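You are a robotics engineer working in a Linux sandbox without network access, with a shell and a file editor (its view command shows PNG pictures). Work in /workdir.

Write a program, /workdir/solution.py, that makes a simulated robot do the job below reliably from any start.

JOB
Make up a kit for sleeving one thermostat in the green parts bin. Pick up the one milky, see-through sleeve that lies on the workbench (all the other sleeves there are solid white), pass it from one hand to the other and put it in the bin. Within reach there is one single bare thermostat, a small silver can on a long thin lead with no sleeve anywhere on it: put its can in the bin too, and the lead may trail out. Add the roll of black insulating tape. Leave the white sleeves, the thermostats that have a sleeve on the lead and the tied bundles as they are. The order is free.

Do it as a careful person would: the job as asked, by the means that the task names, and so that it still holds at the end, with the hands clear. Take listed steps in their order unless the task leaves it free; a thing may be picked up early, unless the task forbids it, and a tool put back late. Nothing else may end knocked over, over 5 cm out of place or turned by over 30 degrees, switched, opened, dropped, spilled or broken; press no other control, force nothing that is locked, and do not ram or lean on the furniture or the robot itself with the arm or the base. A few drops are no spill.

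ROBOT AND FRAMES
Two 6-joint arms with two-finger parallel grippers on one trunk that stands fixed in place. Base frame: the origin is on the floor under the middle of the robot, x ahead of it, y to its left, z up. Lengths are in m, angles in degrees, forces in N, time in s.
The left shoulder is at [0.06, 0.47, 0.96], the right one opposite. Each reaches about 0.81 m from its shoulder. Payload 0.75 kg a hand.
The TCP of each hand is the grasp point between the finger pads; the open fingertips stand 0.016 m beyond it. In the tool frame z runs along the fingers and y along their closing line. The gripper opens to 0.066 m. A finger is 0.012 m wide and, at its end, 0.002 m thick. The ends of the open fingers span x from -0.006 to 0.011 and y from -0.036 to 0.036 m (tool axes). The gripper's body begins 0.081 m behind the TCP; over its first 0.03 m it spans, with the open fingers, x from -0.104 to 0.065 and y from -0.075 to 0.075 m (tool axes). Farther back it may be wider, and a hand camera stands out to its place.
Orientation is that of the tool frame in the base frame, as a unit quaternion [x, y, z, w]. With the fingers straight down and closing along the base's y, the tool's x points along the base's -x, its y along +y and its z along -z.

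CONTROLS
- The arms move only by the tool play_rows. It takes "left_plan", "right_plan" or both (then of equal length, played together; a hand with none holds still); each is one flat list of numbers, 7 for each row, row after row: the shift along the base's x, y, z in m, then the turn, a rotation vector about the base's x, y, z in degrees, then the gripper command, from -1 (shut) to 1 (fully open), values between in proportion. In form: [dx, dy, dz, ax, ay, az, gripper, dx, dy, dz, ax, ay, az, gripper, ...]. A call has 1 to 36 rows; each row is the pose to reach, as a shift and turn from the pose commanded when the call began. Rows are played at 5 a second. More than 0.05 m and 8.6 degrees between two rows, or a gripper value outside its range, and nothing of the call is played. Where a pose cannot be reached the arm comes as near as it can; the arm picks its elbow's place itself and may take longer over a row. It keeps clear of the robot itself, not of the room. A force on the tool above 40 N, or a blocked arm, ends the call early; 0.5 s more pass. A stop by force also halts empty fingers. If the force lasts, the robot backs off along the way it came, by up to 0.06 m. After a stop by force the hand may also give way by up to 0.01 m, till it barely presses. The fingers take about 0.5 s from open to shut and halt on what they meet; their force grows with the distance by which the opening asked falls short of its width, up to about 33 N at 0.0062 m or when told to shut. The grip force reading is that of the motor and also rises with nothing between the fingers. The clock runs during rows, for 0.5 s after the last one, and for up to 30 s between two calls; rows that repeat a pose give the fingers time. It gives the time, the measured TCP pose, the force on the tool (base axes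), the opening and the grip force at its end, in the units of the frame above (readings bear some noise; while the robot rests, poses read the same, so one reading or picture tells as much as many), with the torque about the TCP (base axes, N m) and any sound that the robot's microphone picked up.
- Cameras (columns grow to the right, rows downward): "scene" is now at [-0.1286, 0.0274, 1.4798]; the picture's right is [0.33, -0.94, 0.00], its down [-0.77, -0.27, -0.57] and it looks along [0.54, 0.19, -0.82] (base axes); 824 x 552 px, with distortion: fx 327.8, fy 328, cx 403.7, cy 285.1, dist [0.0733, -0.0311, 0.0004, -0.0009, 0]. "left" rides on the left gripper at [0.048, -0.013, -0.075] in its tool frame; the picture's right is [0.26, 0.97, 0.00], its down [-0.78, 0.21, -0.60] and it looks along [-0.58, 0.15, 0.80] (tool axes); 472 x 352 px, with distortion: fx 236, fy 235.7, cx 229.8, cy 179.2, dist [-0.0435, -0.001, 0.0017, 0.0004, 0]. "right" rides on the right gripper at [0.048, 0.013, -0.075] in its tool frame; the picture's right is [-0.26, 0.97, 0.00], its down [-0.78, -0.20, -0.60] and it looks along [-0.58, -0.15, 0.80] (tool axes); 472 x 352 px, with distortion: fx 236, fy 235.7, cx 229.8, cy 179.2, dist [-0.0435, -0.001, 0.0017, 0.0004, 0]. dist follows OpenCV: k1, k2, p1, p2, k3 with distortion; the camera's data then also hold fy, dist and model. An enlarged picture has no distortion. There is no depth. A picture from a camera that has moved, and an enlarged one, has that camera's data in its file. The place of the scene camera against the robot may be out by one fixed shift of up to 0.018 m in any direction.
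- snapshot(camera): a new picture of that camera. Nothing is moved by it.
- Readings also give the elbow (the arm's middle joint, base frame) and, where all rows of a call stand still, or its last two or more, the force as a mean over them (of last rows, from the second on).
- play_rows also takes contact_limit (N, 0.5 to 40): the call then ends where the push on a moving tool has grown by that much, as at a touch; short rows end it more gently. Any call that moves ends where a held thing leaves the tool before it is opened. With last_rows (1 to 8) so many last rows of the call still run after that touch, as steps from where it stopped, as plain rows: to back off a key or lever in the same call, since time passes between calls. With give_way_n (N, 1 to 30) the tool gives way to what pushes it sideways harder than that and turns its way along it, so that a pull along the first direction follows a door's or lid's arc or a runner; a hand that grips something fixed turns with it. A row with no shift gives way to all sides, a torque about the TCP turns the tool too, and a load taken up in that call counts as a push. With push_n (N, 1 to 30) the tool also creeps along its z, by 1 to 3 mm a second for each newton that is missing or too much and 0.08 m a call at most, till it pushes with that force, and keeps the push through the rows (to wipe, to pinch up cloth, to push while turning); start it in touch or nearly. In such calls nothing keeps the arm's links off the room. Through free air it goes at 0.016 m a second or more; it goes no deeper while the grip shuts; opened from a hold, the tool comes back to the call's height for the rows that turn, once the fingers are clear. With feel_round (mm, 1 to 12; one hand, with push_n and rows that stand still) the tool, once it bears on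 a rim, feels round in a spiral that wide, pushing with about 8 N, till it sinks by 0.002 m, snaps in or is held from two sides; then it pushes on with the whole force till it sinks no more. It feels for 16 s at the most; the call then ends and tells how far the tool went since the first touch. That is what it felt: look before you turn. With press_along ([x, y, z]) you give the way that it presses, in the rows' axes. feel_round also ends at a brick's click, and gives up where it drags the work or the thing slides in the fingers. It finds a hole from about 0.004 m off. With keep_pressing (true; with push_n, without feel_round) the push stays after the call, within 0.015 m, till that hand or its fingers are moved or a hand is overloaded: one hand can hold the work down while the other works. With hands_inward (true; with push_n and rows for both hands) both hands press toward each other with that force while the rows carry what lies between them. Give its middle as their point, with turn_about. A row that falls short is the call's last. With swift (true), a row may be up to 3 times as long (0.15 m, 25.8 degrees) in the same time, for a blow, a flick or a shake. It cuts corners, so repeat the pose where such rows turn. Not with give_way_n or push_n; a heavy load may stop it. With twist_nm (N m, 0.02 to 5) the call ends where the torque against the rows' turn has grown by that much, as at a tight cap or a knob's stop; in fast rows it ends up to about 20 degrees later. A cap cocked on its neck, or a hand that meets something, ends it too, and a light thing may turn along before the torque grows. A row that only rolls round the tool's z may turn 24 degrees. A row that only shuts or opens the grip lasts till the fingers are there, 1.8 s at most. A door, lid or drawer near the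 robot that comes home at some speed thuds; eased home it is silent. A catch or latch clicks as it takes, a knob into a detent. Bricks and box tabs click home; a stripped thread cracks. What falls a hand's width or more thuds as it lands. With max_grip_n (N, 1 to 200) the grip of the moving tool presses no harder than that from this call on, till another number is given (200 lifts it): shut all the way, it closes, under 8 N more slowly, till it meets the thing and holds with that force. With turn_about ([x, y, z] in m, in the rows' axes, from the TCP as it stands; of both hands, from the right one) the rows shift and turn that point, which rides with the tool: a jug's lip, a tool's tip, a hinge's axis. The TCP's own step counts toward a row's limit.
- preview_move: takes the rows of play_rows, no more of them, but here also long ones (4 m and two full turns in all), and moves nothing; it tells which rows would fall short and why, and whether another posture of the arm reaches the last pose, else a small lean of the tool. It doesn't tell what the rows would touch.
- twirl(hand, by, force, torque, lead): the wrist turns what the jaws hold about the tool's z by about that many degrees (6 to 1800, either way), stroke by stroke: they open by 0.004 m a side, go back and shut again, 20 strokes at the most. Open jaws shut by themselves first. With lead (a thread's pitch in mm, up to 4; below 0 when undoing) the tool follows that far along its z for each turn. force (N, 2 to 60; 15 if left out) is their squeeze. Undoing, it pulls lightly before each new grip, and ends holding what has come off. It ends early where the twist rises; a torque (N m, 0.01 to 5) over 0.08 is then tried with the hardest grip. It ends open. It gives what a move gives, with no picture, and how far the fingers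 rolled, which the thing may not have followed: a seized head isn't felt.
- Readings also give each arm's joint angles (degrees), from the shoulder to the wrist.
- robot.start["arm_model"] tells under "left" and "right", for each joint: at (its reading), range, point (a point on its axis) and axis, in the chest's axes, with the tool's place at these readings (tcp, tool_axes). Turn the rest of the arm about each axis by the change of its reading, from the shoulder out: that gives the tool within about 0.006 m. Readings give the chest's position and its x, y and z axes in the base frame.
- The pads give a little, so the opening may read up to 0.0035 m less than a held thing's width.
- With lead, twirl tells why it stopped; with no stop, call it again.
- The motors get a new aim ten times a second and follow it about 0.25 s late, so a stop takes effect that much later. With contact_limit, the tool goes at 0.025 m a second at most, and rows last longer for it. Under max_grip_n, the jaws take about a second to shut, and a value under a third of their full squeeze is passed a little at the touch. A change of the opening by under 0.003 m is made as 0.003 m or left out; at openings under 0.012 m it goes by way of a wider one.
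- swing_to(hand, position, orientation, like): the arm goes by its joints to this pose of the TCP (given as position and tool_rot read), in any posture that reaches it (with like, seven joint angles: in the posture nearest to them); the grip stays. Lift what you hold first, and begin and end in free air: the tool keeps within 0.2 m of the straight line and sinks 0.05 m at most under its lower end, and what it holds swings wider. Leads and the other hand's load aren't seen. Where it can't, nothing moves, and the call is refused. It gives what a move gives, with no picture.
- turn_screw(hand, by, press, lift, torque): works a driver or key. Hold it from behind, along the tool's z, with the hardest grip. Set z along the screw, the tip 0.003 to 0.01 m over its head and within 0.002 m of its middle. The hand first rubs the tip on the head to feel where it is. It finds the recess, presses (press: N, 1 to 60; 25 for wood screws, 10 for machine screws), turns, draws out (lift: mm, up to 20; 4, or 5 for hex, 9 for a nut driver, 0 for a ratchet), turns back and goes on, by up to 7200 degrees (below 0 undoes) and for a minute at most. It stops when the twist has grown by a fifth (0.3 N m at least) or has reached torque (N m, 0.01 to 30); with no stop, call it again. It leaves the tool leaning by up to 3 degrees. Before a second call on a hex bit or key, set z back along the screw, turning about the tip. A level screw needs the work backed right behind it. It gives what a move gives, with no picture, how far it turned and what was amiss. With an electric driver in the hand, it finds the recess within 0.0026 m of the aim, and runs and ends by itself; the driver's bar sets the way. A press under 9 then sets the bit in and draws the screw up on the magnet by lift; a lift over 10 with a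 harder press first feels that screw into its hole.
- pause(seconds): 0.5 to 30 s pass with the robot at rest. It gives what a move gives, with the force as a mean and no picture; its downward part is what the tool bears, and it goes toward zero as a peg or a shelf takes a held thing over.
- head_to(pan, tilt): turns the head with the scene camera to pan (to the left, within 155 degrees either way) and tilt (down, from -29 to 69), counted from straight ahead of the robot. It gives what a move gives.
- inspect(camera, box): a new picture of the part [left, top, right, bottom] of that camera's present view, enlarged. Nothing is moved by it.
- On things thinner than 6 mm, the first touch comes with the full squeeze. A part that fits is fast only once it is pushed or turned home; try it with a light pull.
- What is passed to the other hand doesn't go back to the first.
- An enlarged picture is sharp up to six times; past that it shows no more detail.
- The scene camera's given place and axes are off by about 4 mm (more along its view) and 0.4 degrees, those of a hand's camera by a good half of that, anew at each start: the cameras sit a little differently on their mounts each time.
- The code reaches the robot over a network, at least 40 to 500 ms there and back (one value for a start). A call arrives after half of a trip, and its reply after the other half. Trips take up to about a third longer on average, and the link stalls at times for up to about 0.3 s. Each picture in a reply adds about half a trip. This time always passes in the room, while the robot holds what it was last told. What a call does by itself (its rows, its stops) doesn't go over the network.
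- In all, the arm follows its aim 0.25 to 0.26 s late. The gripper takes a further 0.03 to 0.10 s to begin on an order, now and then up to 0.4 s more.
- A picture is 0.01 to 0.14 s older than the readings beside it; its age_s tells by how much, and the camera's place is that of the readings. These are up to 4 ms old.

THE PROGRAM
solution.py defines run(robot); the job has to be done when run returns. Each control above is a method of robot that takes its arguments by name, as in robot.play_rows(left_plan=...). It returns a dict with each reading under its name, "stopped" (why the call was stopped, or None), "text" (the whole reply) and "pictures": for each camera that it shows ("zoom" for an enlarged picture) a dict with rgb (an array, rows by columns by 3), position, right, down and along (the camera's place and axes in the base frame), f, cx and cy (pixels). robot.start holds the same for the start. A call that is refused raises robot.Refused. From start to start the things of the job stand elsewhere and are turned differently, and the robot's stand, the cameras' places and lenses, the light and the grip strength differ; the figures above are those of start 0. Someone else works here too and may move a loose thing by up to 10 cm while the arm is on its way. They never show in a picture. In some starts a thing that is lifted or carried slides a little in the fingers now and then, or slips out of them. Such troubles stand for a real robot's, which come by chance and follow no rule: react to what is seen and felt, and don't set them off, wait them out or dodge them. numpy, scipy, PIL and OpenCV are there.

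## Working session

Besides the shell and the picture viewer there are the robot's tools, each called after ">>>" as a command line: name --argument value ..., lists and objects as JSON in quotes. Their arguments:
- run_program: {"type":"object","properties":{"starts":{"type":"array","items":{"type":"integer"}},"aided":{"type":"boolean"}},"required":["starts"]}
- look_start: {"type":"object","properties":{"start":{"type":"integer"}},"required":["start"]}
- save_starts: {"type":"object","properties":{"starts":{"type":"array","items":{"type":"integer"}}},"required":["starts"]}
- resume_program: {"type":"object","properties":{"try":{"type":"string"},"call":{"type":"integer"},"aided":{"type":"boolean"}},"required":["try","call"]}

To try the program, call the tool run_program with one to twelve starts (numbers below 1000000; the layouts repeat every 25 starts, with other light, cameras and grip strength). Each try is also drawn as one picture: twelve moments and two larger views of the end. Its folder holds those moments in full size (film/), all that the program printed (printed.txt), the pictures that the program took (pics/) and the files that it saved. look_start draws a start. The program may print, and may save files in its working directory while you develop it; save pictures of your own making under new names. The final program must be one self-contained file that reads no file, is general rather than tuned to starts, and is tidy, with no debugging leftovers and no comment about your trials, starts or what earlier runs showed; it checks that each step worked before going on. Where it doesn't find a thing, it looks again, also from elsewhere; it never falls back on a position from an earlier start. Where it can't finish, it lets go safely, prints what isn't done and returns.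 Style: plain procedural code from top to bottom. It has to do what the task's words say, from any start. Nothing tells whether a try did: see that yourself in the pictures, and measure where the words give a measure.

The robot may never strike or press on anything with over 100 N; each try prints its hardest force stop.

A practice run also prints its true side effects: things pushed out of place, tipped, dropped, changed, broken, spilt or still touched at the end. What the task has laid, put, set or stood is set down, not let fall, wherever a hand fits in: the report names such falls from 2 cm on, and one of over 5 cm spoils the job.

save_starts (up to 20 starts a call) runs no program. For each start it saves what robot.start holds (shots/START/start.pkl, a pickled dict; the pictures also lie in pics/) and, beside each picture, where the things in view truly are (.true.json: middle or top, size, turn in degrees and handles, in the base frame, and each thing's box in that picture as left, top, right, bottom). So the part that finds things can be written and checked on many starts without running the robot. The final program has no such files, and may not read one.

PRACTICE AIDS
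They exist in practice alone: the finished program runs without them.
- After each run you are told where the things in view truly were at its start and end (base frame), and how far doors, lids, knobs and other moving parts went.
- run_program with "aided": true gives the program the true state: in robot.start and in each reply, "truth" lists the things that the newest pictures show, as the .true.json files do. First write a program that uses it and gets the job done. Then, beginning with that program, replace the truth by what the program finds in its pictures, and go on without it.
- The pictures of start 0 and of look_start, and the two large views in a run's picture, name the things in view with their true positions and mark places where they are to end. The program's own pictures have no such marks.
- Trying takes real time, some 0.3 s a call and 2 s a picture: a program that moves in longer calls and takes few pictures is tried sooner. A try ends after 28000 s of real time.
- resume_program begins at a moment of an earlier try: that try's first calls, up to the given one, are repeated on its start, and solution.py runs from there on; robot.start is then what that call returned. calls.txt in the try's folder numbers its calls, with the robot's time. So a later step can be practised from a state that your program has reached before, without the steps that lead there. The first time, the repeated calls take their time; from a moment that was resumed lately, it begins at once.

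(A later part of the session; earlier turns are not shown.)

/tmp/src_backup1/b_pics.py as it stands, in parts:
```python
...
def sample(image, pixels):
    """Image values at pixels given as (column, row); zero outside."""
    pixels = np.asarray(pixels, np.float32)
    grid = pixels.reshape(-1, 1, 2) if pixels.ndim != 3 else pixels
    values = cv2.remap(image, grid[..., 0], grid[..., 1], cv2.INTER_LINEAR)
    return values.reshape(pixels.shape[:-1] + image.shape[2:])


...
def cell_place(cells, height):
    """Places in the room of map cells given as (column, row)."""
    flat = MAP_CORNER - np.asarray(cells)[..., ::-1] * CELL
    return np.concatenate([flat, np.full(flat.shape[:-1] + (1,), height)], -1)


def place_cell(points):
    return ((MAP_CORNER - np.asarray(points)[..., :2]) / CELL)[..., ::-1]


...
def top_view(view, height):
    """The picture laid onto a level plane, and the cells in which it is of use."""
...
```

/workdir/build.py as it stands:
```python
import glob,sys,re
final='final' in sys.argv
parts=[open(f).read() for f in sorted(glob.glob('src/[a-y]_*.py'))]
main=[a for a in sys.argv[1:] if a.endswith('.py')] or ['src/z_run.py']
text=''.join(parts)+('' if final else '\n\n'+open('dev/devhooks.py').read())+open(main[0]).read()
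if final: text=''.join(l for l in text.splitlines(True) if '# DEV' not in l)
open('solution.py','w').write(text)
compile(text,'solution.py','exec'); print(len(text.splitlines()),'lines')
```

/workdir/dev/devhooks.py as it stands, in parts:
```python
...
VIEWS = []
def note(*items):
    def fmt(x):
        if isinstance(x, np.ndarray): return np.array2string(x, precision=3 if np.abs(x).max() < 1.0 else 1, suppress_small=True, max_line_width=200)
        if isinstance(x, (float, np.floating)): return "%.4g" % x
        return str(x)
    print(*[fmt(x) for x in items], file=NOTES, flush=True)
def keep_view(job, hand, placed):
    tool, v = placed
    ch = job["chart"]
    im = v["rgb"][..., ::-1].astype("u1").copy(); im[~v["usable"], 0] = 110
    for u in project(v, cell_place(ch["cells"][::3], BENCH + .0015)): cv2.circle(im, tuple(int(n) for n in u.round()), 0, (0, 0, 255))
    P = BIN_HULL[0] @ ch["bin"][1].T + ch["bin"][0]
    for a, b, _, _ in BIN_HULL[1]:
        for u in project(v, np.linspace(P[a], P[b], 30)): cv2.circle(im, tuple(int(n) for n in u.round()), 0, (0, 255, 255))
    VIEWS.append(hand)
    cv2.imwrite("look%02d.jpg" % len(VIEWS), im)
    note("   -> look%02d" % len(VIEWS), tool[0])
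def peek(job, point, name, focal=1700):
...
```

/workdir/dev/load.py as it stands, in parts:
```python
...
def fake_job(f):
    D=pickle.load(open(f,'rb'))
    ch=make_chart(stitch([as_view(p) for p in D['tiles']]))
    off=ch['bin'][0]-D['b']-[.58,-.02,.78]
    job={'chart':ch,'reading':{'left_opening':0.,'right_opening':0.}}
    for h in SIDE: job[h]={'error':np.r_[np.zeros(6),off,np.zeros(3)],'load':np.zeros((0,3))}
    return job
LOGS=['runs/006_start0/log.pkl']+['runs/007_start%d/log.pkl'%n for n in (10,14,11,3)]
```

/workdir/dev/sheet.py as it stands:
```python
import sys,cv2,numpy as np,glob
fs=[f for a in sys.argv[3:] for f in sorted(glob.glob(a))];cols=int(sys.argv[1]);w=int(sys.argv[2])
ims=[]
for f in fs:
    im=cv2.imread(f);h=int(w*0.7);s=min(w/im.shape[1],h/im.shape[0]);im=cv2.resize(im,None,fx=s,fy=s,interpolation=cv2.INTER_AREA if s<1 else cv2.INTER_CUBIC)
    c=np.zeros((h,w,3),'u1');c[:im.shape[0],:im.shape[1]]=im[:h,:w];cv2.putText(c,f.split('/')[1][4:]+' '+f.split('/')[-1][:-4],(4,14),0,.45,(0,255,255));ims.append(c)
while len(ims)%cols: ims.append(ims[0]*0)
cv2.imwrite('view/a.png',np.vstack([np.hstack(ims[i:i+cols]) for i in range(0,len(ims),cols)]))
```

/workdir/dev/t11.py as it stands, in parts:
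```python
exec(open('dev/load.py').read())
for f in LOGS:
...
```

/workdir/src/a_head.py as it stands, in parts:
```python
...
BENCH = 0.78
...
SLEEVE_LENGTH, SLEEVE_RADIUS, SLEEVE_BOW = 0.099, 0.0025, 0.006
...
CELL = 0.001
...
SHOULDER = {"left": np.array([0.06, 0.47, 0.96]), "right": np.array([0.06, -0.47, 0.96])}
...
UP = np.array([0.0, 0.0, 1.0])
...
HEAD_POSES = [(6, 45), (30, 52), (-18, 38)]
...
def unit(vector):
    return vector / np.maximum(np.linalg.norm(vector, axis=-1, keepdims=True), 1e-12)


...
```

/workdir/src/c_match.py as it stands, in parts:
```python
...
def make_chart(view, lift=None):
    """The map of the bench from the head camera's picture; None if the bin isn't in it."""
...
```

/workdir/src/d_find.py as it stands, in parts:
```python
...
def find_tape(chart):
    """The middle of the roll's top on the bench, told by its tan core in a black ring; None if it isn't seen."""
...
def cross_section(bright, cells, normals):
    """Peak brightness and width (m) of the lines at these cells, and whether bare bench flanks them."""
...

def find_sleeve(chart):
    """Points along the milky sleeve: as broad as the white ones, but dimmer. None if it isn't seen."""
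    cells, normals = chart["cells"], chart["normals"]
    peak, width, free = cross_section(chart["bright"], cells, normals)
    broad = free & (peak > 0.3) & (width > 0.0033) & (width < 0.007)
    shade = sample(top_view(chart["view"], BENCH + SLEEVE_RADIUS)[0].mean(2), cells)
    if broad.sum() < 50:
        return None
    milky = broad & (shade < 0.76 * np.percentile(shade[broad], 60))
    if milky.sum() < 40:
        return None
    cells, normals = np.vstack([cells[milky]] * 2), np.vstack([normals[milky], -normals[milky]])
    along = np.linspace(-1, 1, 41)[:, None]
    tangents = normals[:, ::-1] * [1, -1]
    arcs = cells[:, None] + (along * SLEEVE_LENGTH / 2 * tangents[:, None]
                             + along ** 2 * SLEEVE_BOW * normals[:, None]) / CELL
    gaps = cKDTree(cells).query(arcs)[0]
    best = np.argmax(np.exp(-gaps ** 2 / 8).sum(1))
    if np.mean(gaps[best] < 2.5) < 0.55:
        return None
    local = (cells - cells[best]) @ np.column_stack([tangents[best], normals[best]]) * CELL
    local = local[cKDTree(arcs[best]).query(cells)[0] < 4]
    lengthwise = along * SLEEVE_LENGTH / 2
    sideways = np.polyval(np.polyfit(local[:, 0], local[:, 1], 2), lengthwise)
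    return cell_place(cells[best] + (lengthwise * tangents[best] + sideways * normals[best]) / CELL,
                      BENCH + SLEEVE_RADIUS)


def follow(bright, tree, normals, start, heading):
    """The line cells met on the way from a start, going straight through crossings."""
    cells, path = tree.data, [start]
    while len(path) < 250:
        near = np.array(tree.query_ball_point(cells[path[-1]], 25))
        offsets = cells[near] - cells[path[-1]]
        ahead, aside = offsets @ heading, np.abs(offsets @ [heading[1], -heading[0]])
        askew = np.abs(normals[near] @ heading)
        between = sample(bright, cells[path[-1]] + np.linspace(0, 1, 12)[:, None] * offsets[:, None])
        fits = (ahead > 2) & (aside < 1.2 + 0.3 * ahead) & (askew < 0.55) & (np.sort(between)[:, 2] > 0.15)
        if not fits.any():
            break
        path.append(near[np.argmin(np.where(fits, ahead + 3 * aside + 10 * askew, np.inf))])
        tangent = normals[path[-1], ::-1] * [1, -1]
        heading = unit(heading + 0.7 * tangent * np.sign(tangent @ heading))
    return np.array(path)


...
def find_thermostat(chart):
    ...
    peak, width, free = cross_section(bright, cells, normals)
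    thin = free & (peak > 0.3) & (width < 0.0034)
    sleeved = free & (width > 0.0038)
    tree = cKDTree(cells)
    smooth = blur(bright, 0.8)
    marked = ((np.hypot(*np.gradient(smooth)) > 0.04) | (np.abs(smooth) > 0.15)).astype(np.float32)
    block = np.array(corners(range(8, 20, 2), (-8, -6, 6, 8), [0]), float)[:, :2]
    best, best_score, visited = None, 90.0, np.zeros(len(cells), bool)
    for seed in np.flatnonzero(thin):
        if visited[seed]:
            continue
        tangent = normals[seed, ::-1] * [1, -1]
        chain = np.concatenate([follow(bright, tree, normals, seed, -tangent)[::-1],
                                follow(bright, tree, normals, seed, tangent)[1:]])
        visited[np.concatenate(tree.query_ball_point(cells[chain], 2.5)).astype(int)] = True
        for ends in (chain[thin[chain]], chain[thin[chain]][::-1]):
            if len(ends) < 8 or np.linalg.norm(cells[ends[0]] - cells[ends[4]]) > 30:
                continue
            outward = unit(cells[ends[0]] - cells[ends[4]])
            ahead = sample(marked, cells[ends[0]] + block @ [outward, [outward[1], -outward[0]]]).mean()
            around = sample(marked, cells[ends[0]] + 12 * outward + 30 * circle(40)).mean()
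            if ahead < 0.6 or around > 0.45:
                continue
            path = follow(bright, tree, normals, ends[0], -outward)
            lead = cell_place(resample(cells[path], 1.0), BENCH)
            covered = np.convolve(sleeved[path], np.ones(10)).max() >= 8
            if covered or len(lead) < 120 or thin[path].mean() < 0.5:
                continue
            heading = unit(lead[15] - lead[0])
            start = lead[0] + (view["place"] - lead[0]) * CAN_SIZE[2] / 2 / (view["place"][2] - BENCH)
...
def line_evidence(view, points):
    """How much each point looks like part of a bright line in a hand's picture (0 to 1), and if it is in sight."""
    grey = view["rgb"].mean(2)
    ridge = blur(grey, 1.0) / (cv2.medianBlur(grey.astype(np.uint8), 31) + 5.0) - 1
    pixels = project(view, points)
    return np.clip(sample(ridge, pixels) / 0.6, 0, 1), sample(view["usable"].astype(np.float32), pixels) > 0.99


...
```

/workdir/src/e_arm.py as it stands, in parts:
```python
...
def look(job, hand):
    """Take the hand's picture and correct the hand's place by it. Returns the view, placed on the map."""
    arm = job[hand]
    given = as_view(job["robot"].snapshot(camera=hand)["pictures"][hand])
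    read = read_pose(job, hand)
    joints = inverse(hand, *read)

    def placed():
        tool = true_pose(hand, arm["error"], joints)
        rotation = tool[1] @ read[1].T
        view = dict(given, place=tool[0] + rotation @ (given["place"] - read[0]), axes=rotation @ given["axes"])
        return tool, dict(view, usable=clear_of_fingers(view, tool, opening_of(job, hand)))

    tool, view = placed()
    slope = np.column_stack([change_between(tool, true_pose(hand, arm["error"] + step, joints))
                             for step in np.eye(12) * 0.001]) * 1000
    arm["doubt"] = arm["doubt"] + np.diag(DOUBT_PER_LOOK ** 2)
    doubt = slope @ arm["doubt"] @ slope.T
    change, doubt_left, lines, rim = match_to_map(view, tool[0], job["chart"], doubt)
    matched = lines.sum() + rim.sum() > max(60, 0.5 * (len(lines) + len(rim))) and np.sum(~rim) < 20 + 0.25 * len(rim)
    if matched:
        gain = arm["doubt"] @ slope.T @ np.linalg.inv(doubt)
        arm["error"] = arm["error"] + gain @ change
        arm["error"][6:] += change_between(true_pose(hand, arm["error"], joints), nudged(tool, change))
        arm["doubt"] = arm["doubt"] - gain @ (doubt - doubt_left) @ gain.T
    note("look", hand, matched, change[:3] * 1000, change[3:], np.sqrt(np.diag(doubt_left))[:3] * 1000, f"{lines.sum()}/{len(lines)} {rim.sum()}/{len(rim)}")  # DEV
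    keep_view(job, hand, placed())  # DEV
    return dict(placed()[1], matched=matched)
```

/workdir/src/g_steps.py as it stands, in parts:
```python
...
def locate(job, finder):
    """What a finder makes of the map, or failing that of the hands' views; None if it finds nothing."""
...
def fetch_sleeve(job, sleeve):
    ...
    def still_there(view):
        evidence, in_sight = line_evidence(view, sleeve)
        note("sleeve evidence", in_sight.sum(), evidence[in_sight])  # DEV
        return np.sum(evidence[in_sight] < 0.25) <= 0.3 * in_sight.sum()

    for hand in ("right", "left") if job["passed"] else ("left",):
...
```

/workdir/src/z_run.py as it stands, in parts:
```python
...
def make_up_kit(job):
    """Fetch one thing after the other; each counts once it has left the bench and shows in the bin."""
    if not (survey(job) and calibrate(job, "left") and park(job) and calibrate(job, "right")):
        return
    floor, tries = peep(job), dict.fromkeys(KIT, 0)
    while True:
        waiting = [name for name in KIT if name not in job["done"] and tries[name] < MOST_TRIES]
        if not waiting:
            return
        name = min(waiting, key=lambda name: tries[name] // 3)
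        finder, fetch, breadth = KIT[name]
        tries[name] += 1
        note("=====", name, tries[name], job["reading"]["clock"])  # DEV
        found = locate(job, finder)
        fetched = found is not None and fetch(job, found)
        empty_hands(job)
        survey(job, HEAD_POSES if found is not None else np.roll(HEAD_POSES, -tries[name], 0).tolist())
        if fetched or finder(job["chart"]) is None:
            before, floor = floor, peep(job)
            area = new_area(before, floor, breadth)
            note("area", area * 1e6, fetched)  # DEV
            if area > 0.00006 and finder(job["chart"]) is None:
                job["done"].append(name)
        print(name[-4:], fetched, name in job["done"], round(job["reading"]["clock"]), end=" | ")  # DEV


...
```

View /workdir/runs/014_start0/film.png

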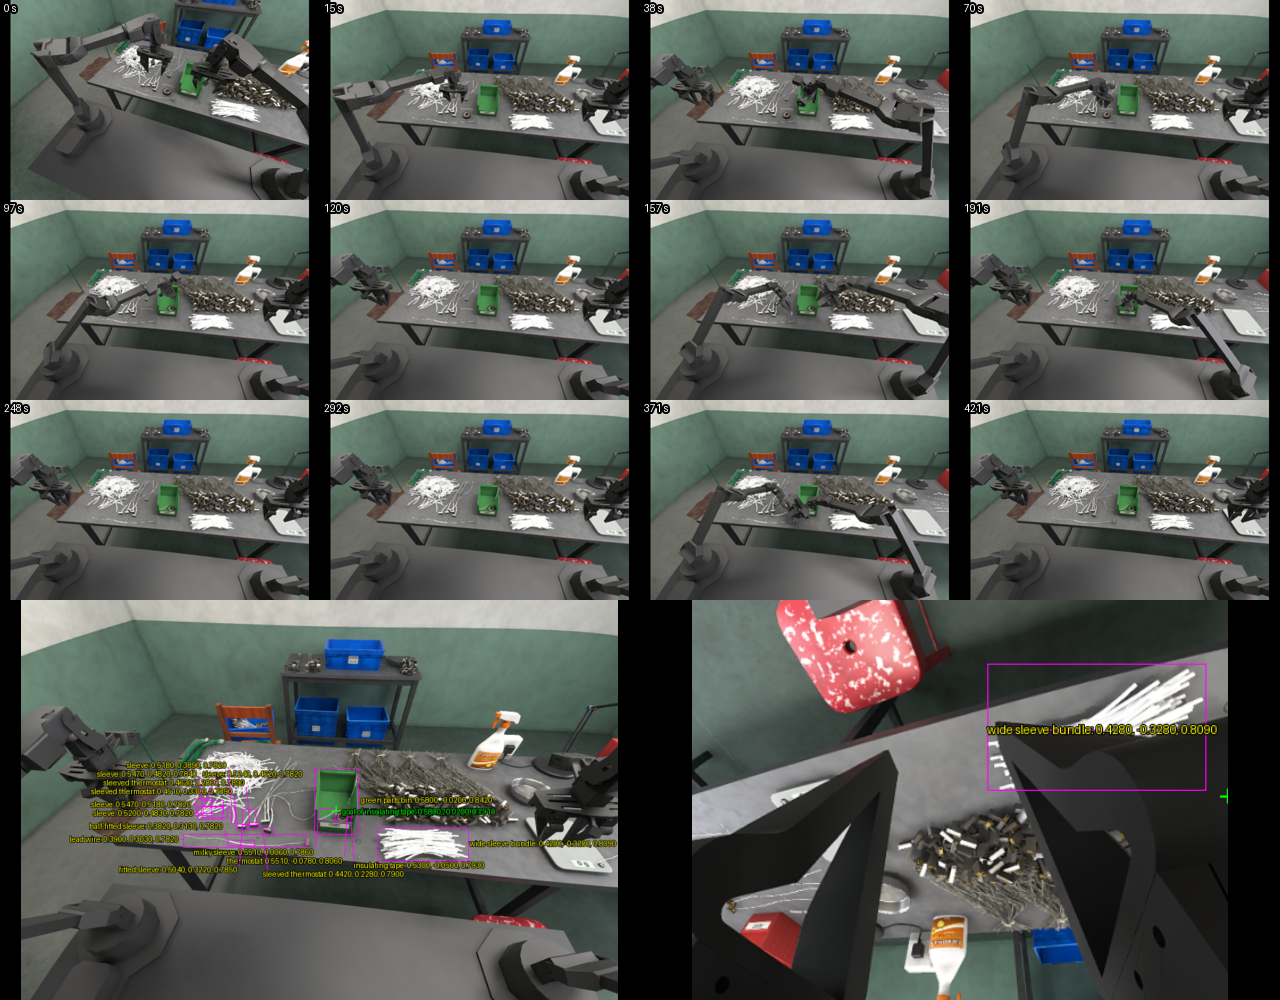

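```bash
cd /workdir && r=runs/014_start0; python3 dev/sheet.py 4 470 $r/look06.jpg $r/look11_in_bin.jpg $r/look13.jpg $r/look14_floor.jpg $r/look22_in_bin.jpg $r/look24.jpg $r/look25_floor.jpg $r/look34_in_bin.jpg $r/look36.jpg $r/look37_floor.jpg $r/look38.jpg $r/look41_at_grasp.jpg
```

```text
(no output)
```

View /workdir/view/a.png

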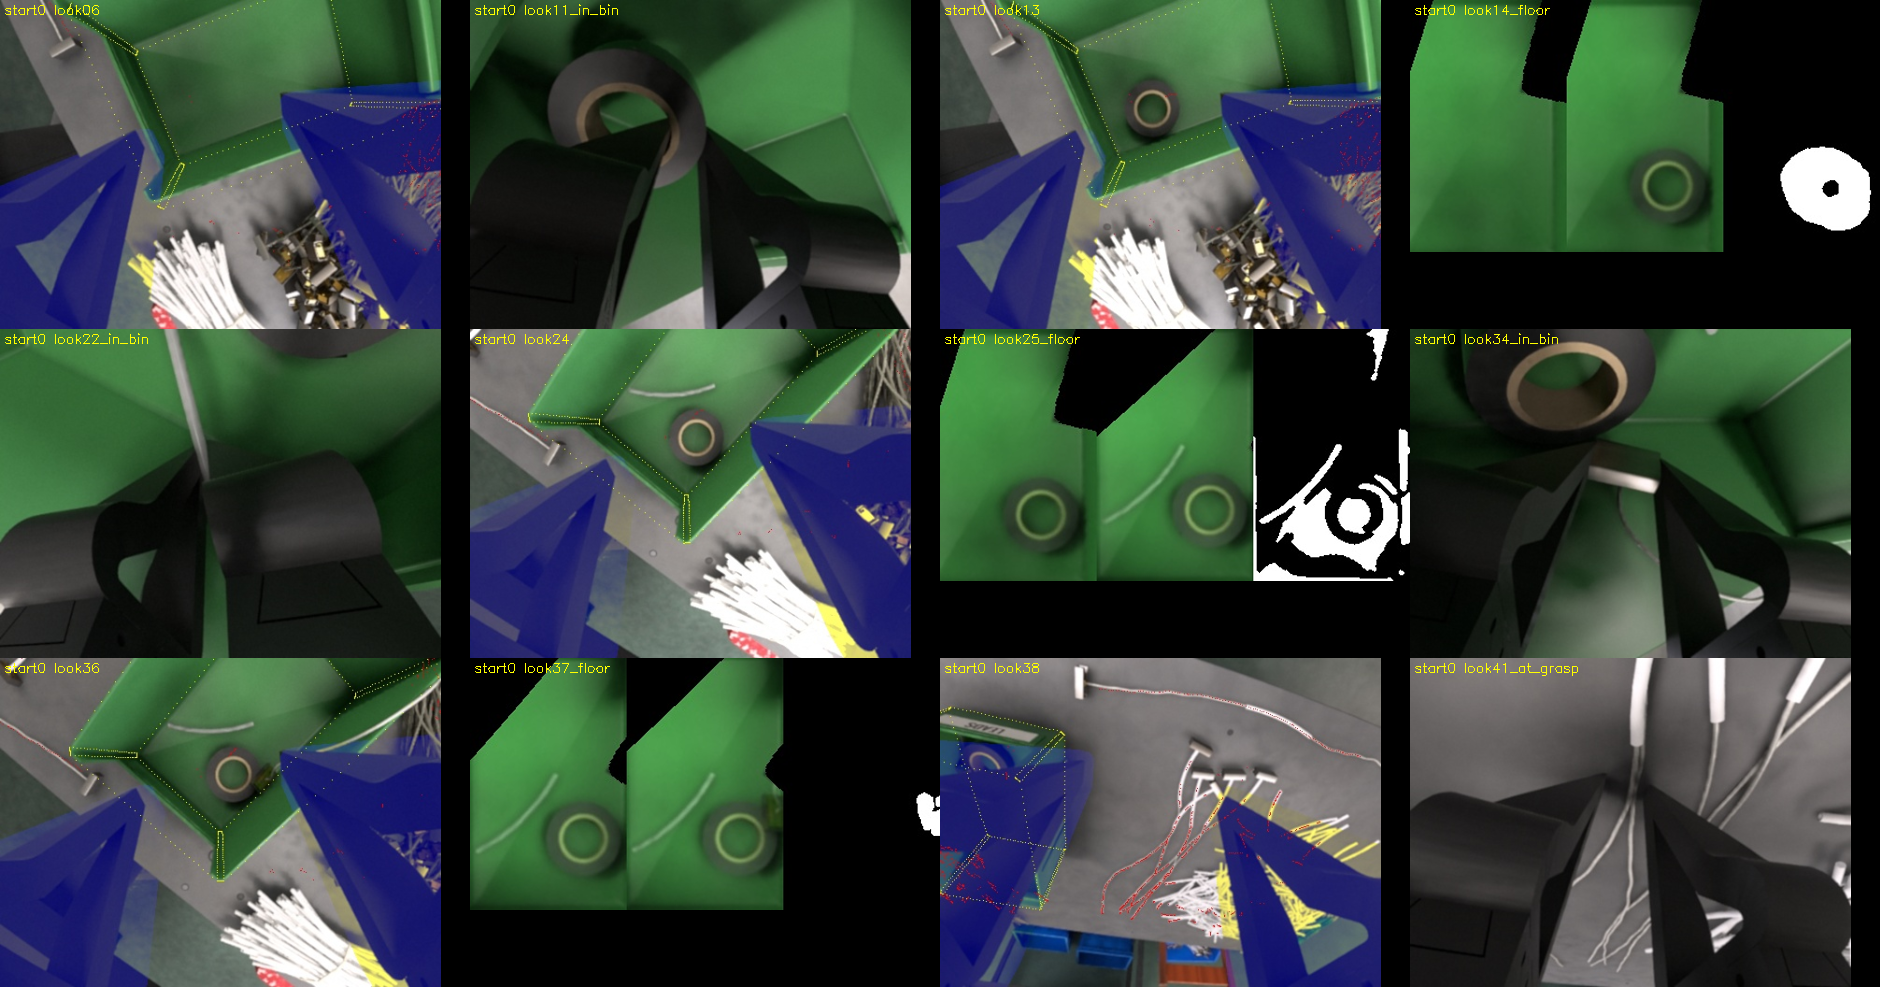

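```bash
cd /workdir && python3 - <<'EOF'
def sub(path, old, new, count=1):
    s=open(path).read()
    assert s.count(old)>=1, (path, old)
    open(path,'w').write(s.replace(old,new,count))
sub('src/e_arm.py','''    matched = lines.sum() + rim.sum() > max(60, 0.5 * (len(lines) + len(rim))) and np.sum(~rim) < 20 + 0.25 * len(rim)
''','''    matched = ((rim.sum() > 80 or lines.sum() + rim.sum() > max(60, 0.45 * (len(lines) + len(rim))))
               and np.sum(~rim) < 20 + 0.25 * len(rim))
''')
s=open('src/d_find.py').read()
i,j=s.index('def find_sleeve'),s.index('def follow')
s=s[:i]+'''def within_reach(points):
    return np.min([np.linalg.norm((points - shoulder)[..., :2], axis=-1) for shoulder in SHOULDER.values()], 0) < 0.76


def beyond_ends(points):
    """For both ends of a line on the bench, a patch of points (along, across) just past it."""
    patches = []
    for end, inner in ((points[0], points[4]), (points[-1], points[-5])):
        outward = unit(end - inner)
        patches.append(end + np.linspace(0.007, 0.017, 5)[:, None, None] * outward
                       + np.linspace(-0.004, 0.004, 9)[:, None] * np.cross(UP, outward))
    return np.array(patches)


def find_sleeve(chart):
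    """Points along the milky sleeve: as broad as the white ones, but dimmer, and with two free ends."""
    cells, normals = chart["cells"], chart["normals"]
    if len(cells) < 50:
        return None
    peak, width, free = cross_section(chart["bright"], cells, normals)
    broad = free & (peak > 0.3) & (width > 0.0033) & (width < 0.007)
    shade = sample(top_view(chart["view"], BENCH + SLEEVE_RADIUS)[0].mean(2), cells)
    if broad.sum() < 50:
        return None
    milky = broad & (shade < 0.76 * np.percentile(shade[broad], 60)) & within_reach(cell_place(cells, BENCH))
    if milky.sum() < 40:
        return None
    cells, normals = np.vstack([cells[milky]] * 2), np.vstack([normals[milky], -normals[milky]])
    lengthwise = np.linspace(-0.5, 0.5, 41)[:, None] * SLEEVE_LENGTH
    bow = SLEEVE_BOW * (2 * lengthwise / SLEEVE_LENGTH) ** 2
    tangents = normals[:, ::-1] * [1, -1]
    arcs = cells[:, None] + (lengthwise * tangents[:, None] + bow * normals[:, None]) / CELL
    gaps = cKDTree(cells).query(arcs)[0]
    for best in np.argsort(-np.exp(-gaps ** 2 / 8).sum(1))[:40]:
        if np.mean(gaps[best] < 2.5) < 0.55:
            continue
        local = (cells - cells[best]) @ np.column_stack([tangents[best], normals[best]]) * CELL
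        local = local[cKDTree(arcs[best]).query(cells)[0] < 4]
        sideways = np.polyval(np.polyfit(local[:, 0], local[:, 1], 2), lengthwise)
        points = cell_place(cells[best] + (lengthwise * tangents[best] + sideways * normals[best]) / CELL,
                            BENCH + SLEEVE_RADIUS)
        patches = place_cell(beyond_ends(points)).reshape(10, 9, 2)
        goes_on = sample(chart["bright"], patches).max(1).reshape(2, 5).min(1) > 0.2
        hidden = sample(chart["usable"].astype(np.float32), patches).reshape(2, -1).mean(1) < 0.5
        note("sleeve?", points[20], np.mean(gaps[best] < 2.5), sample(chart["bright"], patches).max(1).reshape(2, 5).min(1), hidden)  # DEV
        if not goes_on.any() and not hidden.all():
            return points
    return None


'''+s[j:]
open('src/d_find.py','w').write(s)
sub('src/d_find.py','''    for seed in np.flatnonzero(thin):''','''    for seed in np.flatnonzero(thin & within_reach(cell_place(cells, BENCH))):''')
sub('src/d_find.py','''            if ahead < 0.6 or around > 0.45:''','''            if ahead < 0.6 or around > 0.45 or not within_reach(cell_place(cells[ends[0]], BENCH)):''')
sub('src/g_steps.py','''        note("sleeve evidence", in_sight.sum(), evidence[in_sight])  # DEV
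        return np.sum(evidence[in_sight] < 0.25) <= 0.3 * in_sight.sum()
''','''        goes_on = np.prod(line_evidence(view, beyond_ends(sleeve).reshape(10, 9, 3)), 0).max(1).reshape(2, 5).min(1)
        note("sleeve evidence", in_sight.sum(), evidence[in_sight].mean(), np.mean(evidence[in_sight] < 0.25), goes_on)  # DEV
        return np.sum(evidence[in_sight] < 0.25) <= 0.3 * in_sight.sum() and goes_on.max() < 0.3
''')
sub('dev/devhooks.py','''    note("   -> look%02d" % len(VIEWS), tool[0])''','''    pickle.dump(dict(v, rgb=cv2.imencode(".png", v["rgb"].astype("u1"))[1], usable=np.packbits(v["usable"]), tool=tool, hand=hand, bin=ch["bin"]), open("view%02d.pkl" % len(VIEWS), "wb"))
    note("   -> look%02d" % len(VIEWS), tool[0])''')
open('dev/load.py','a').write('''
def load_view(f):
    v=pickle.load(open(f,'rb')); rgb=cv2.imdecode(v['rgb'],-1)
    v['rgb']=rgb.astype(np.float32)/(200 if rgb.dtype==np.uint16 else 1)
    v['usable']=np.unpackbits(v['usable'])[:rgb.shape[0]*rgb.shape[1]].reshape(rgb.shape[:2])>0
    return v
def load_chart(f):
    v=load_view(f); return make_chart(dict(v,place=v['place']-v['lift']*UP),v['lift'])
def keep_floor(*a): pass
''')
EOF
cat > dev/t12.py <<'EOF'
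exec(open('dev/load.py').read())
charts=[(f,fake_job(f)['chart']) for f in LOGS]+[(f,load_chart(f)) for f in sorted(glob.glob('runs/014_start0/chart*.pkl'))]
for f,ch in charts:
    print(f); s=find_sleeve(ch); print('  ==>',None if s is None else s[20], find_tape(ch))
EOF
python3 dev/t12.py 2>&1 | awk '/sleeve\?/{n++; if(n>3) next} /==>/{n=0} {print}'; du -sh runs/014_start0; df -h /workdir | tail -1; nproc
```

```text
runs/006_start0/log.pkl
Traceback (most recent call last):
numpy._core._exceptions._UFuncOutputCastingError: Cannot cast ufunc 'multiply' output from dtype('float64') to dtype('bool') with casting rule 'same_kind'

During handling of the above exception, another exception occurred:

Traceback (most recent call last):
  File "/workdir/dev/t12.py", line 4, in <module>
    print(f); s=find_sleeve(ch); print('  ==>',None if s is None else s[20], find_tape(ch))
                ~~~~~~~~~~~^^^^
  File "/workdir/src/d_find.py", line 98, in find_sleeve
    note("sleeve?", points[20], np.mean(gaps[best] < 2.5), sample(chart["bright"], patches).max(1).reshape(2, 5).min(1), hidden)  # DEV
    ~~~~^^^^^^^^^^^^^^^^^^^^^^^^^^^^^^^^^^^^^^^^^^^^^^^^^^^^^^^^^^^^^^^^^^^^^^^^^^^^^^^^^^^^^^^^^^^^^^^^^^^^^^^^^^^^^^^^^^^^^^^^
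  File "<string>", line 4, in note
numpy._core._exceptions._UFuncOutputCastingError: Cannot cast ufunc 'multiply' output from dtype('float64') to dtype('bool') with casting rule 'same_kind'
68M	runs/014_start0
/dev/vda        252G  1.9G   80G   3% /
2
```

```bash
cd /workdir && sed -i 's/min(1), hidden)  # DEV/min(1), hidden * 1.0)  # DEV/' src/d_find.py && python3 dev/t12.py 2>&1 | awk '/sleeve\?/{n++; if(n>2) next} /==>/{n=0} {print}'
```

```text
runs/006_start0/log.pkl
sleeve? [0.526 0.155 0.782] 1.0 [-0.008 -0.065] [0. 0.]
  ==> [0.526 0.155 0.782] [0.451 0.147 0.799]
runs/007_start10/log.pkl
sleeve? [0.509 0.192 0.782] 1.0 [ 0.013 -0.14 ] [0. 0.]
  ==> [0.509 0.192 0.782] [0.435 0.202 0.799]
runs/007_start14/log.pkl
sleeve? [0.522 0.081 0.782] 1.0 [-0.007 -0.159] [0. 0.]
  ==> [0.522 0.081 0.782] [0.459 0.075 0.799]
runs/007_start11/log.pkl
sleeve? [0.538 0.051 0.782] 1.0 [-0.008 -0.215] [0. 0.]
  ==> [0.538 0.051 0.782] [0.474 0.059 0.799]
runs/007_start3/log.pkl
sleeve? [0.584 0.122 0.782] 1.0 [-0.012 -0.138] [0. 0.]
  ==> [0.584 0.122 0.782] [0.52  0.118 0.799]
runs/014_start0/chart01.pkl
sleeve? [0.526 0.156 0.782] 1.0 [-0.007 -0.064] [0. 0.]
  ==> [0.526 0.156 0.782] [0.451 0.147 0.799]
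runs/014_start0/chart12.pkl
sleeve? [0.526 0.153 0.782] 1.0 [-0.006 -0.082] [0. 0.]
  ==> [0.526 0.153 0.782] None
runs/014_start0/chart23.pkl
  ==> None None
runs/014_start0/chart26.pkl
  ==> None None
runs/014_start0/chart27.pkl
  ==> None None
runs/014_start0/chart35.pkl
  ==> None None
runs/014_start0/chart46.pkl
  ==> None None
runs/014_start0/chart47.pkl
  ==> None None
runs/014_start0/chart48.pkl
  ==> None None
```

```bash
cd /workdir && python3 - <<'EOF'
def sub(path, old, new, count=1):
    s=open(path).read()
    assert s.count(old)>=1, (path, old)
    open(path,'w').write(s.replace(old,new,count))
sub('src/d_find.py','gaps[best] < 2.5) < 0.55','gaps[best] < 2.5) < 0.6')
sub('src/z_run.py','''        tries[name] += 1
        note("=====", name, tries[name], job["reading"]["clock"])  # DEV
        found = locate(job, finder)
''','''        note("=====", name, tries[name], job["reading"]["clock"])  # DEV
        found = locate(job, finder)
        tries[name] += 1 if found is not None else 3
''')
sub('src/z_run.py','''HEAD_POSES if found is not None else np.roll(HEAD_POSES, -tries[name], 0).tolist())''','''HEAD_POSES if found is not None else HEAD_POSES[1:])''')
sub('src/z_run.py','''if area > 0.00006 and finder(job["chart"]) is None:''','''if area > 0.00006:''')
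EOF
python3 build.py
```

```text
1455 lines
```

>>> run_program --starts '[1,2,3,6]'

```text
start 1: the program ran to its end; ended at 288 s after 109 calls; force stops 0; side effects: milky sleeve was let fall 3 cm into its place; picture: runs/015_start1/film.png
truly, at the start (base frame, m): milky sleeve middle [0.524, 0.14, 0.782], turned -90.0 degrees; green parts bin middle [0.58, -0.02, 0.842], turned -90.0 degrees; thermostat middle [0.617, 0.164, 0.789], turned -104.0 degrees; insulating tape middle [0.45, 0.138, 0.789], turned 66.0 degrees; sleeved thermostat middle [0.438, 0.227, 0.789], turned -102.0 degrees; lead wire middle [0.39, 0.303, 0.782]; half-sleeved thermostat middle [0.402, 0.071, 0.789], turned 4.0 degrees; half-fitted sleeve middle [0.382, 0.313, 0.782], turned 84.0 degrees; sleeved thermostat middle [0.472, 0.243, 0.789], turned -82.0 degrees; sleeved thermostat middle [0.463, 0.286, 0.789], turned -76.0 degrees; fitted sleeve middle [0.491, 0.225, 0.785], turned 5.0 degrees; sleeved thermostat middle [0.451, 0.33, 0.789], turned -90.0 degrees; sleeved thermostat middle [0.489, 0.272, 0.789], turned -130.0 degrees; fitted sleeve middle [0.526, 0.253, 0.785], turned 12.0 degrees; fitted sleeve middle [0.517, 0.29, 0.785], turned 0.0 degrees; fitted sleeve middle [0.537, 0.248, 0.788], turned -19.0 degrees
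truly, at the end (base frame, m): milky sleeve middle [0.559, -0.006, 0.786], turned 115.0 degrees; green parts bin middle [0.58, -0.02, 0.842], turned -90.0 degrees; thermostat middle [0.546, -0.066, 0.811], turned -169.0 degrees; insulating tape middle [0.542, -0.052, 0.793], turned -30.0 degrees; wide sleeve bundle middle [0.429, -0.328, 0.809], turned -90.0 degrees; half-fitted sleeve middle [0.382, 0.313, 0.782], turned 84.0 degrees; lead wire middle [0.39, 0.303, 0.782]; sleeved thermostat middle [0.451, 0.33, 0.789], turned -90.0 degrees; sleeved thermostat middle [0.463, 0.286, 0.789], turned -76.0 degrees; sleeve middle [0.52, 0.483, 0.782], turned -44.0 degrees; sleeve middle [0.523, 0.462, 0.782], turned 132.0 degrees; sleeve middle [0.518, 0.389, 0.782], turned -157.0 degrees; fitted sleeve middle [0.504, 0.322, 0.785], turned -13.0 degrees; sleeved thermostat middle [0.438, 0.227, 0.789], turned -102.0 degrees; sleeve middle [0.547, 0.482, 0.784], turned -40.0 degrees; sleeved thermostat middle [0.489, 0.272, 0.789], turned -130.0 degrees
tape True True 115 | eeve True True 215 | stat True True 282 |

start 2: the program ran to its end; ended at 371 s after 145 calls; force stops 0; side effects: none; picture: runs/015_start2/film.png
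truly, at the start (base frame, m): milky sleeve middle [0.524, 0.19, 0.782], turned -90.0 degrees; green parts bin middle [0.58, 0.03, 0.842], turned -90.0 degrees; thermostat middle [0.617, 0.214, 0.789], turned -104.0 degrees; insulating tape middle [0.442, 0.198, 0.789], turned 175.0 degrees; half-sleeved thermostat middle [0.402, 0.121, 0.789], turned 4.0 degrees; sleeved thermostat middle [0.438, 0.277, 0.789], turned -102.0 degrees; lead wire middle [0.39, 0.353, 0.782]; half-fitted sleeve middle [0.382, 0.363, 0.782], turned 84.0 degrees; sleeved thermostat middle [0.472, 0.293, 0.789], turned -82.0 degrees; wide sleeve bundle middle [0.429, -0.278, 0.809], turned -90.0 degrees; fitted sleeve middle [0.491, 0.275, 0.785], turned 5.0 degrees; sleeved thermostat middle [0.463, 0.336, 0.789], turned -76.0 degrees; sleeved thermostat middle [0.489, 0.322, 0.789], turned -130.0 degrees; sleeved thermostat middle [0.451, 0.38, 0.789], turned -90.0 degrees; fitted sleeve middle [0.526, 0.303, 0.785], turned 12.0 degrees; fitted sleeve middle [0.537, 0.298, 0.788], turned -19.0 degrees
truly, at the end (base frame, m): milky sleeve middle [0.514, 0.058, 0.786], turned 29.0 degrees; green parts bin middle [0.58, 0.03, 0.842], turned -90.0 degrees; thermostat middle [0.613, 0.0, 0.789], turned -147.0 degrees; insulating tape middle [0.54, 0.009, 0.793], turned 91.0 degrees; half-fitted sleeve middle [0.382, 0.363, 0.782], turned 84.0 degrees; lead wire middle [0.39, 0.353, 0.782]; sleeved thermostat middle [0.451, 0.38, 0.789], turned -90.0 degrees; wide sleeve bundle middle [0.429, -0.278, 0.809], turned -90.0 degrees; sleeved thermostat middle [0.463, 0.336, 0.789], turned -76.0 degrees; sleeved thermostat middle [0.438, 0.277, 0.789], turned -102.0 degrees; fitted sleeve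 middle [0.504, 0.372, 0.785], turned -13.0 degrees; sleeved thermostat middle [0.489, 0.322, 0.789], turned -130.0 degrees; sleeved thermostat middle [0.472, 0.293, 0.789], turned -82.0 degrees; sleeve middle [0.518, 0.439, 0.782], turned -157.0 degrees; sleeve middle [0.523, 0.512, 0.782], turned 132.0 degrees; sleeve middle [0.52, 0.533, 0.782], turned -44.0 degrees
tape True True 113 | eeve False False 200 | eeve True True 298 | stat True True 365 |

start 3: the program ran to its end; ended at 286 s after 110 calls; force stops 0; side effects: thermostat was let fall 3 cm into its place; picture: runs/015_start3/film.png
truly, at the start (base frame, m): milky sleeve middle [0.574, 0.14, 0.782], turned -90.0 degrees; green parts bin middle [0.63, -0.02, 0.842], turned -90.0 degrees; thermostat middle [0.667, 0.164, 0.789], turned -104.0 degrees; insulating tape middle [0.516, 0.137, 0.789], turned -163.0 degrees; lead wire middle [0.44, 0.303, 0.782]; half-fitted sleeve middle [0.432, 0.313, 0.782], turned 84.0 degrees; sleeved thermostat middle [0.488, 0.227, 0.789], turned -102.0 degrees; sleeved thermostat middle [0.513, 0.286, 0.789], turned -76.0 degrees; sleeved thermostat middle [0.522, 0.243, 0.789], turned -82.0 degrees; sleeved thermostat middle [0.501, 0.329, 0.789], turned -90.0 degrees; half-sleeved thermostat middle [0.452, 0.071, 0.789], turned 4.0 degrees; sleeved thermostat middle [0.539, 0.272, 0.789], turned -130.0 degrees; fitted sleeve middle [0.541, 0.225, 0.785], turned 5.0 degrees; fitted sleeve middle [0.554, 0.322, 0.785], turned -13.0 degrees; fitted sleeve middle [0.567, 0.29, 0.785], turned 0.0 degrees; fitted sleeve middle [0.576, 0.253, 0.785], turned 12.0 degrees
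truly, at the end (base frame, m): milky sleeve middle [0.592, -0.037, 0.799], turned 66.0 degrees; green parts bin middle [0.63, -0.02, 0.842], turned -90.0 degrees; thermostat middle [0.565, -0.046, 0.797], turned -139.0 degrees; insulating tape middle [0.592, 0.006, 0.793], turned 136.0 degrees; wide sleeve bundle middle [0.478, -0.328, 0.809], turned -90.0 degrees; half-fitted sleeve middle [0.432, 0.313, 0.782], turned 84.0 degrees; lead wire middle [0.44, 0.303, 0.782]; sleeved thermostat middle [0.501, 0.329, 0.789], turned -90.0 degrees; sleeved thermostat middle [0.513, 0.286, 0.789], turned -76.0 degrees
tape True True 114 | eeve True True 216 | stat True True 280 |

start 6: the program ran to its end; ended at 333 s after 126 calls; force stops 1, the hardest at 40 N; side effects: thermostat was let fall 5 cm into its place; picture: runs/015_start6/film.png
truly, at the start (base frame, m): milky sleeve middle [0.524, 0.09, 0.782], turned -90.0 degrees; green parts bin middle [0.58, -0.07, 0.842], turned -90.0 degrees; thermostat middle [0.617, 0.114, 0.789], turned -104.0 degrees; insulating tape middle [0.463, 0.079, 0.789], turned -5.0 degrees; half-sleeved thermostat middle [0.402, 0.021, 0.789], turned 4.0 degrees; sleeved thermostat middle [0.438, 0.177, 0.789], turned -102.0 degrees; lead wire middle [0.39, 0.253, 0.782]; half-fitted sleeve middle [0.382, 0.263, 0.782], turned 84.0 degrees; sleeved thermostat middle [0.472, 0.193, 0.789], turned -82.0 degrees; sleeved thermostat middle [0.463, 0.236, 0.789], turned -76.0 degrees; fitted sleeve middle [0.491, 0.175, 0.785], turned 5.0 degrees; sleeved thermostat middle [0.451, 0.28, 0.789], turned -90.0 degrees; sleeved thermostat middle [0.489, 0.222, 0.789], turned -130.0 degrees; fitted sleeve middle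 [0.526, 0.203, 0.785], turned 12.0 degrees; fitted sleeve middle [0.537, 0.198, 0.788], turned -20.0 degrees; fitted sleeve middle [0.517, 0.24, 0.785], turned 0.0 degrees
truly, at the end (base frame, m): milky sleeve middle [0.52, -0.072, 0.79], turned 97.0 degrees; green parts bin middle [0.58, -0.07, 0.842], turned -90.0 degrees; thermostat middle [0.503, -0.075, 0.798], turned -149.0 degrees; insulating tape middle [0.6, -0.044, 0.793], turned -16.0 degrees; wide sleeve bundle middle [0.428, -0.378, 0.809], turned -90.0 degrees; half-fitted sleeve middle [0.382, 0.263, 0.782], turned 84.0 degrees; lead wire middle [0.39, 0.253, 0.782]; sleeved thermostat middle [0.451, 0.28, 0.789], turned -90.0 degrees; sleeve middle [0.52, 0.433, 0.782], turned -44.0 degrees; sleeve middle [0.524, 0.412, 0.782], turned 132.0 degrees; sleeve middle [0.518, 0.339, 0.782], turned -157.0 degrees; sleeve middle [0.547, 0.432, 0.784], turned -40.0 degrees; sleeve middle [0.547, 0.468, 0.782], turned 168.0 degrees; sleeved thermostat middle [0.463, 0.236, 0.789], turned -76.0 degrees; sleeve middle [0.556, 0.432, 0.782], turned -45.0 degrees; fitted sleeve middle [0.504, 0.272, 0.785], turned -13.0 degrees
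STOPPED stopped in row 10 (right hand): the force on the tool passed its limit at 40 N (the readings are from after the stop); the commanded pose is now the measured one 91.9
tape True True 139 | eeve True True 252 | stat True True 327 |
```

```bash
cd /workdir && for s in 1 2 3 6; do echo "#### $s"; grep "^=====\|^placing\|^area\|False \[\|^grip.* 0 \|^pass" runs/015_start$s/notes.txt | cut -c1-150; done
```

```text
#### 1
grip left 9.4 0.066 0.0661 0 None
grip right 26.7 0.066 0.0661 0 None
grip right 33.8 0.066 0.0661 0 None
grip right 38.7 0.066 0.0661 0 None
===== tape 0 49.6
placing left 0.03458 [-46.4   0.3  60.1  33.5  -8.5 -47. ] low 14 mean 39
placing left 0.04 [-54.3 -28.7  64.   29.4 -18.6  48. ] low 13 mean 38
grip left 63.2 0.035 0.0351 0 None
grip left 76.3 0 0.0136 32.4 None
placing left 0.03128 [ -37.1  -30.4   63.9   44.8  -13.5 -106.1] low 7 mean 37
area 3871 True
===== milky sleeve 0 115.2
grip left 136.3 0 0.0035 32.9 None
pass -1 0.008537 [  -2.3    1.2   21.2  -29.6  -37.1 -144.6]
pass 1 0.02492 [-15.8  40.6  44.5  13.2 -63.  -43.3]
grip right 166.5 0 0.0026 32.6 None
grip left 168.3 0.04 0.0403 0 None
placing right 0.02626 [-26.5  41.2  58.8  27.3  20.5  92.9] low 0 mean 35
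grip right 194.6 0.0143 0.0145 0 None
grip right 207.2 0.066 0.0661 0 None
area 460 True
===== bare thermostat 0 214.7
placing left 0.04323 [-32.4 -41.6  55.7  31.5 -28.4 -85.7] low 26 mean 41
placing left 0.05382 [ -81.9    2.2   63.1   31.1   -2.4 -181.4] low 39 mean 49
grip left 229.3 0.05 0.0505 0 None
grip left 242.5 0 0.029 32.8 None
placing left 0.04349 [-38.6 -46.9  56.6  27.8 -32.1 -86.9] low 26 mean 41
grip right 274.1 0.066 0.0661 0 None
area 745 True
#### 2
grip right 25.4 0.066 0.0659 0 None
grip right 32.9 0.066 0.0659 0 None
grip right 37.9 0.066 0.0659 0 None
===== tape 0 48.9
placing left 0.02549 [ -42.5  -29.9   51.    25.7  -11.9 -117.7] low 4 mean 27
placing left 0.03095 [-49.6  16.6  53.9  27.9   4.6  78. ] low 7 mean 30
grip left 62.9 0.035 0.0352 0 None
grip left 75 0 0.0133 20.5 None
placing left 0.02202 [ -45.7  -32.6   47.8   23.1  -14.2 -118.5] low 0 mean 23
grip left 93.5 0.0253 0.0255 0 None
area 4337 True
===== milky sleeve 0 113.3
grip left 133.1 0 0.0037 20 None
pass -1 0.008176 [  -1.3    0.1   20.4  -29.8  -37.7 -141.1]
pass 1 0.02779 [ -0.2  -3.   69.4  16.3 -66.6 -38.9]
grip right 147.2 0.04 0.04 0 None
grip right 163.3 0 0.0007 19.4 None
grip right 168.6 0 0 18.2 None
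===== milky sleeve 1 199.9
grip left 203.6 0.02 0.0196 0 None
grip left 215.7 0 0.0037 20.1 None
pass -1 0.008542 [  -5.4    0.7   20.6  -29.9  -40.7 -140.7]
pass 1 0.02621 [-45.   37.8  28.9 -21.2 -26.8 -48.5]
grip right 229.3 0.04 0.04 0 None
grip right 245.3 0 0.0011 20.2 None
grip left 247.5 0.04 0.0396 0 None
placing right 0.03576 [-73.6  -8.8  78.8  39.4   2.5   4.9] low 0 mean 47
grip right 277.7 0.0131 0.0129 0 None
area 483 True
===== bare thermostat 0 297.7
placing left 0.02318 [ 19.1 -37.4  36.5  34.9 -27.9 -66.3] low 8 mean 23
placing left 0.03747 [-38.9 -45.7  50.6  20.9 -23.5 -94.8] low 20 mean 35
grip left 313.9 0.05 0.0496 0 None
grip left 326.6 0 0.0292 20.5 None
placing left 0.02641 [ 21.  -26.4  38.8  40.6 -19.  -60.2] low 11 mean 26
area 803 True
#### 3
grip left 9 0.066 0.0659 0 None
grip right 38.4 0.066 0.0659 0 None
===== tape 0 49.5
placing left 0.04442 [-67.3  21.5  77.8  47.6  -2.8 -89.7] low 21 mean 50
placing left 0.04794 [-63.9  -0.2  72.6  42.6 -13.8  78.7] low 17 mean 46
grip left 76.3 0 0.0131 32.9 None
placing left 0.04399 [-67.1  18.3  77.3  48.5  -2.  -90.3] low 20 mean 50
grip left 93.5 0.0251 0.0246 0 None
grip right 105.8 0.066 0.0659 0 None
area 3048 True
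===== milky sleeve 0 113.6
grip left 121.8 0.02 0.0198 0 None
grip left 134.7 0 0.0035 33 None
pass -1 0.008947 [  -1.7   -0.2   22.3  -22.2  -39.7 -139.6]
pass 1 0.02399 [-24.6  33.1  43.5  15.3 -65.9 -39.9]
grip right 148 0.04 0.04 0 None
look right False [2.  0.8 1.9] [ 0.311 -0.148  0.259] [0.6 2.6 1.4] 138/183 55/143
grip right 164.4 0 0.0013 33.2 None
grip left 166 0.04 0.0406 0 None
placing right 0.03078 [-55.4  -0.   70.8  33.9   8.   50.5] low 0 mean 41
grip right 195.1 0.0133 0.0134 0 None
area 424 True
===== bare thermostat 0 215.6
placing left 0.06013 [-81.6  -0.8  71.2  41.9  -8.2  -4.4] low 45 mean 56
placing left 0.05984 [-87.2  -3.9  69.3  37.  -11.5 171.9] low 45 mean 56
grip left 243.5 0 0.0288 33 None
placing left 0.06051 [-79.5   0.6  70.4  44.2  -7.9  -4.2] low 45 mean 56
grip left 259.1 0.0408 0.041 0 None
area 1446 True
#### 6
grip left 19.1 0.066 0.0659 0 None
grip right 30.8 0.066 0.0659 0 None
grip right 37.5 0.066 0.0659 0 None
===== tape 0 53.5
placing left 0.04645 [-69.2  20.9  80.2  49.6  -6.7 -93.5] low 22 mean 52
placing left 0.05394 [-81.5  -3.3  71.1  41.1 -16.3 -12.7] low 27 mean 55
placing right 0.01122 [-15.9  24.3  33.   17.9  15.6  65.8] low 0 mean 11
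placing right 0.01819 [-70.1 -15.6  45.8   3.   -2.  -93.9] low 0 mean 21
grip right 84 0 0.0137 25.1 None
placing right 0.01076 [-12.3  29.3  36.4  17.3  17.6  66.7] low 0 mean 12
placing right 0.01074 [-12.1  30.4  36.   18.9  18.2  66.4] low 0 mean 12
grip right 116.8 0.0253 0.0256 0 None
area 3492 True
===== milky sleeve 0 139.2
grip left 162 0 0.0036 25.4 None
pass -1 0.00852 [  -3.1   -0.9   21.   -29.4  -39.  -142.7]
pass 1 0.02791 [-28.4  40.6  49.1  10.2 -63.4 -31.4]
grip right 194.7 0 0.0014 24 None
grip left 196.7 0.04 0.0396 0 None
placing right 0.02363 [-66.7  24.   50.9   6.6   5.4  94.6] low 0 mean 30
grip right 226 0.0134 0.0133 0 None
area 619 True
===== bare thermostat 0 251.8
placing left 0.06734 [-71.8  -7.9  79.9  31.  -26.5 -60.7] low 52 mean 65
placing left 0.06997 [-76.4 -10.3  80.3  36.8 -22.6 131.8] low 55 mean 68
grip left 271.6 0.05 0.0497 0 None
grip left 286.6 0 0.0292 24.8 None
placing left 0.06499 [-88.7  -7.1  75.5  41.8 -15.7  -9.7] low 49 mean 61
area 3120 True
```

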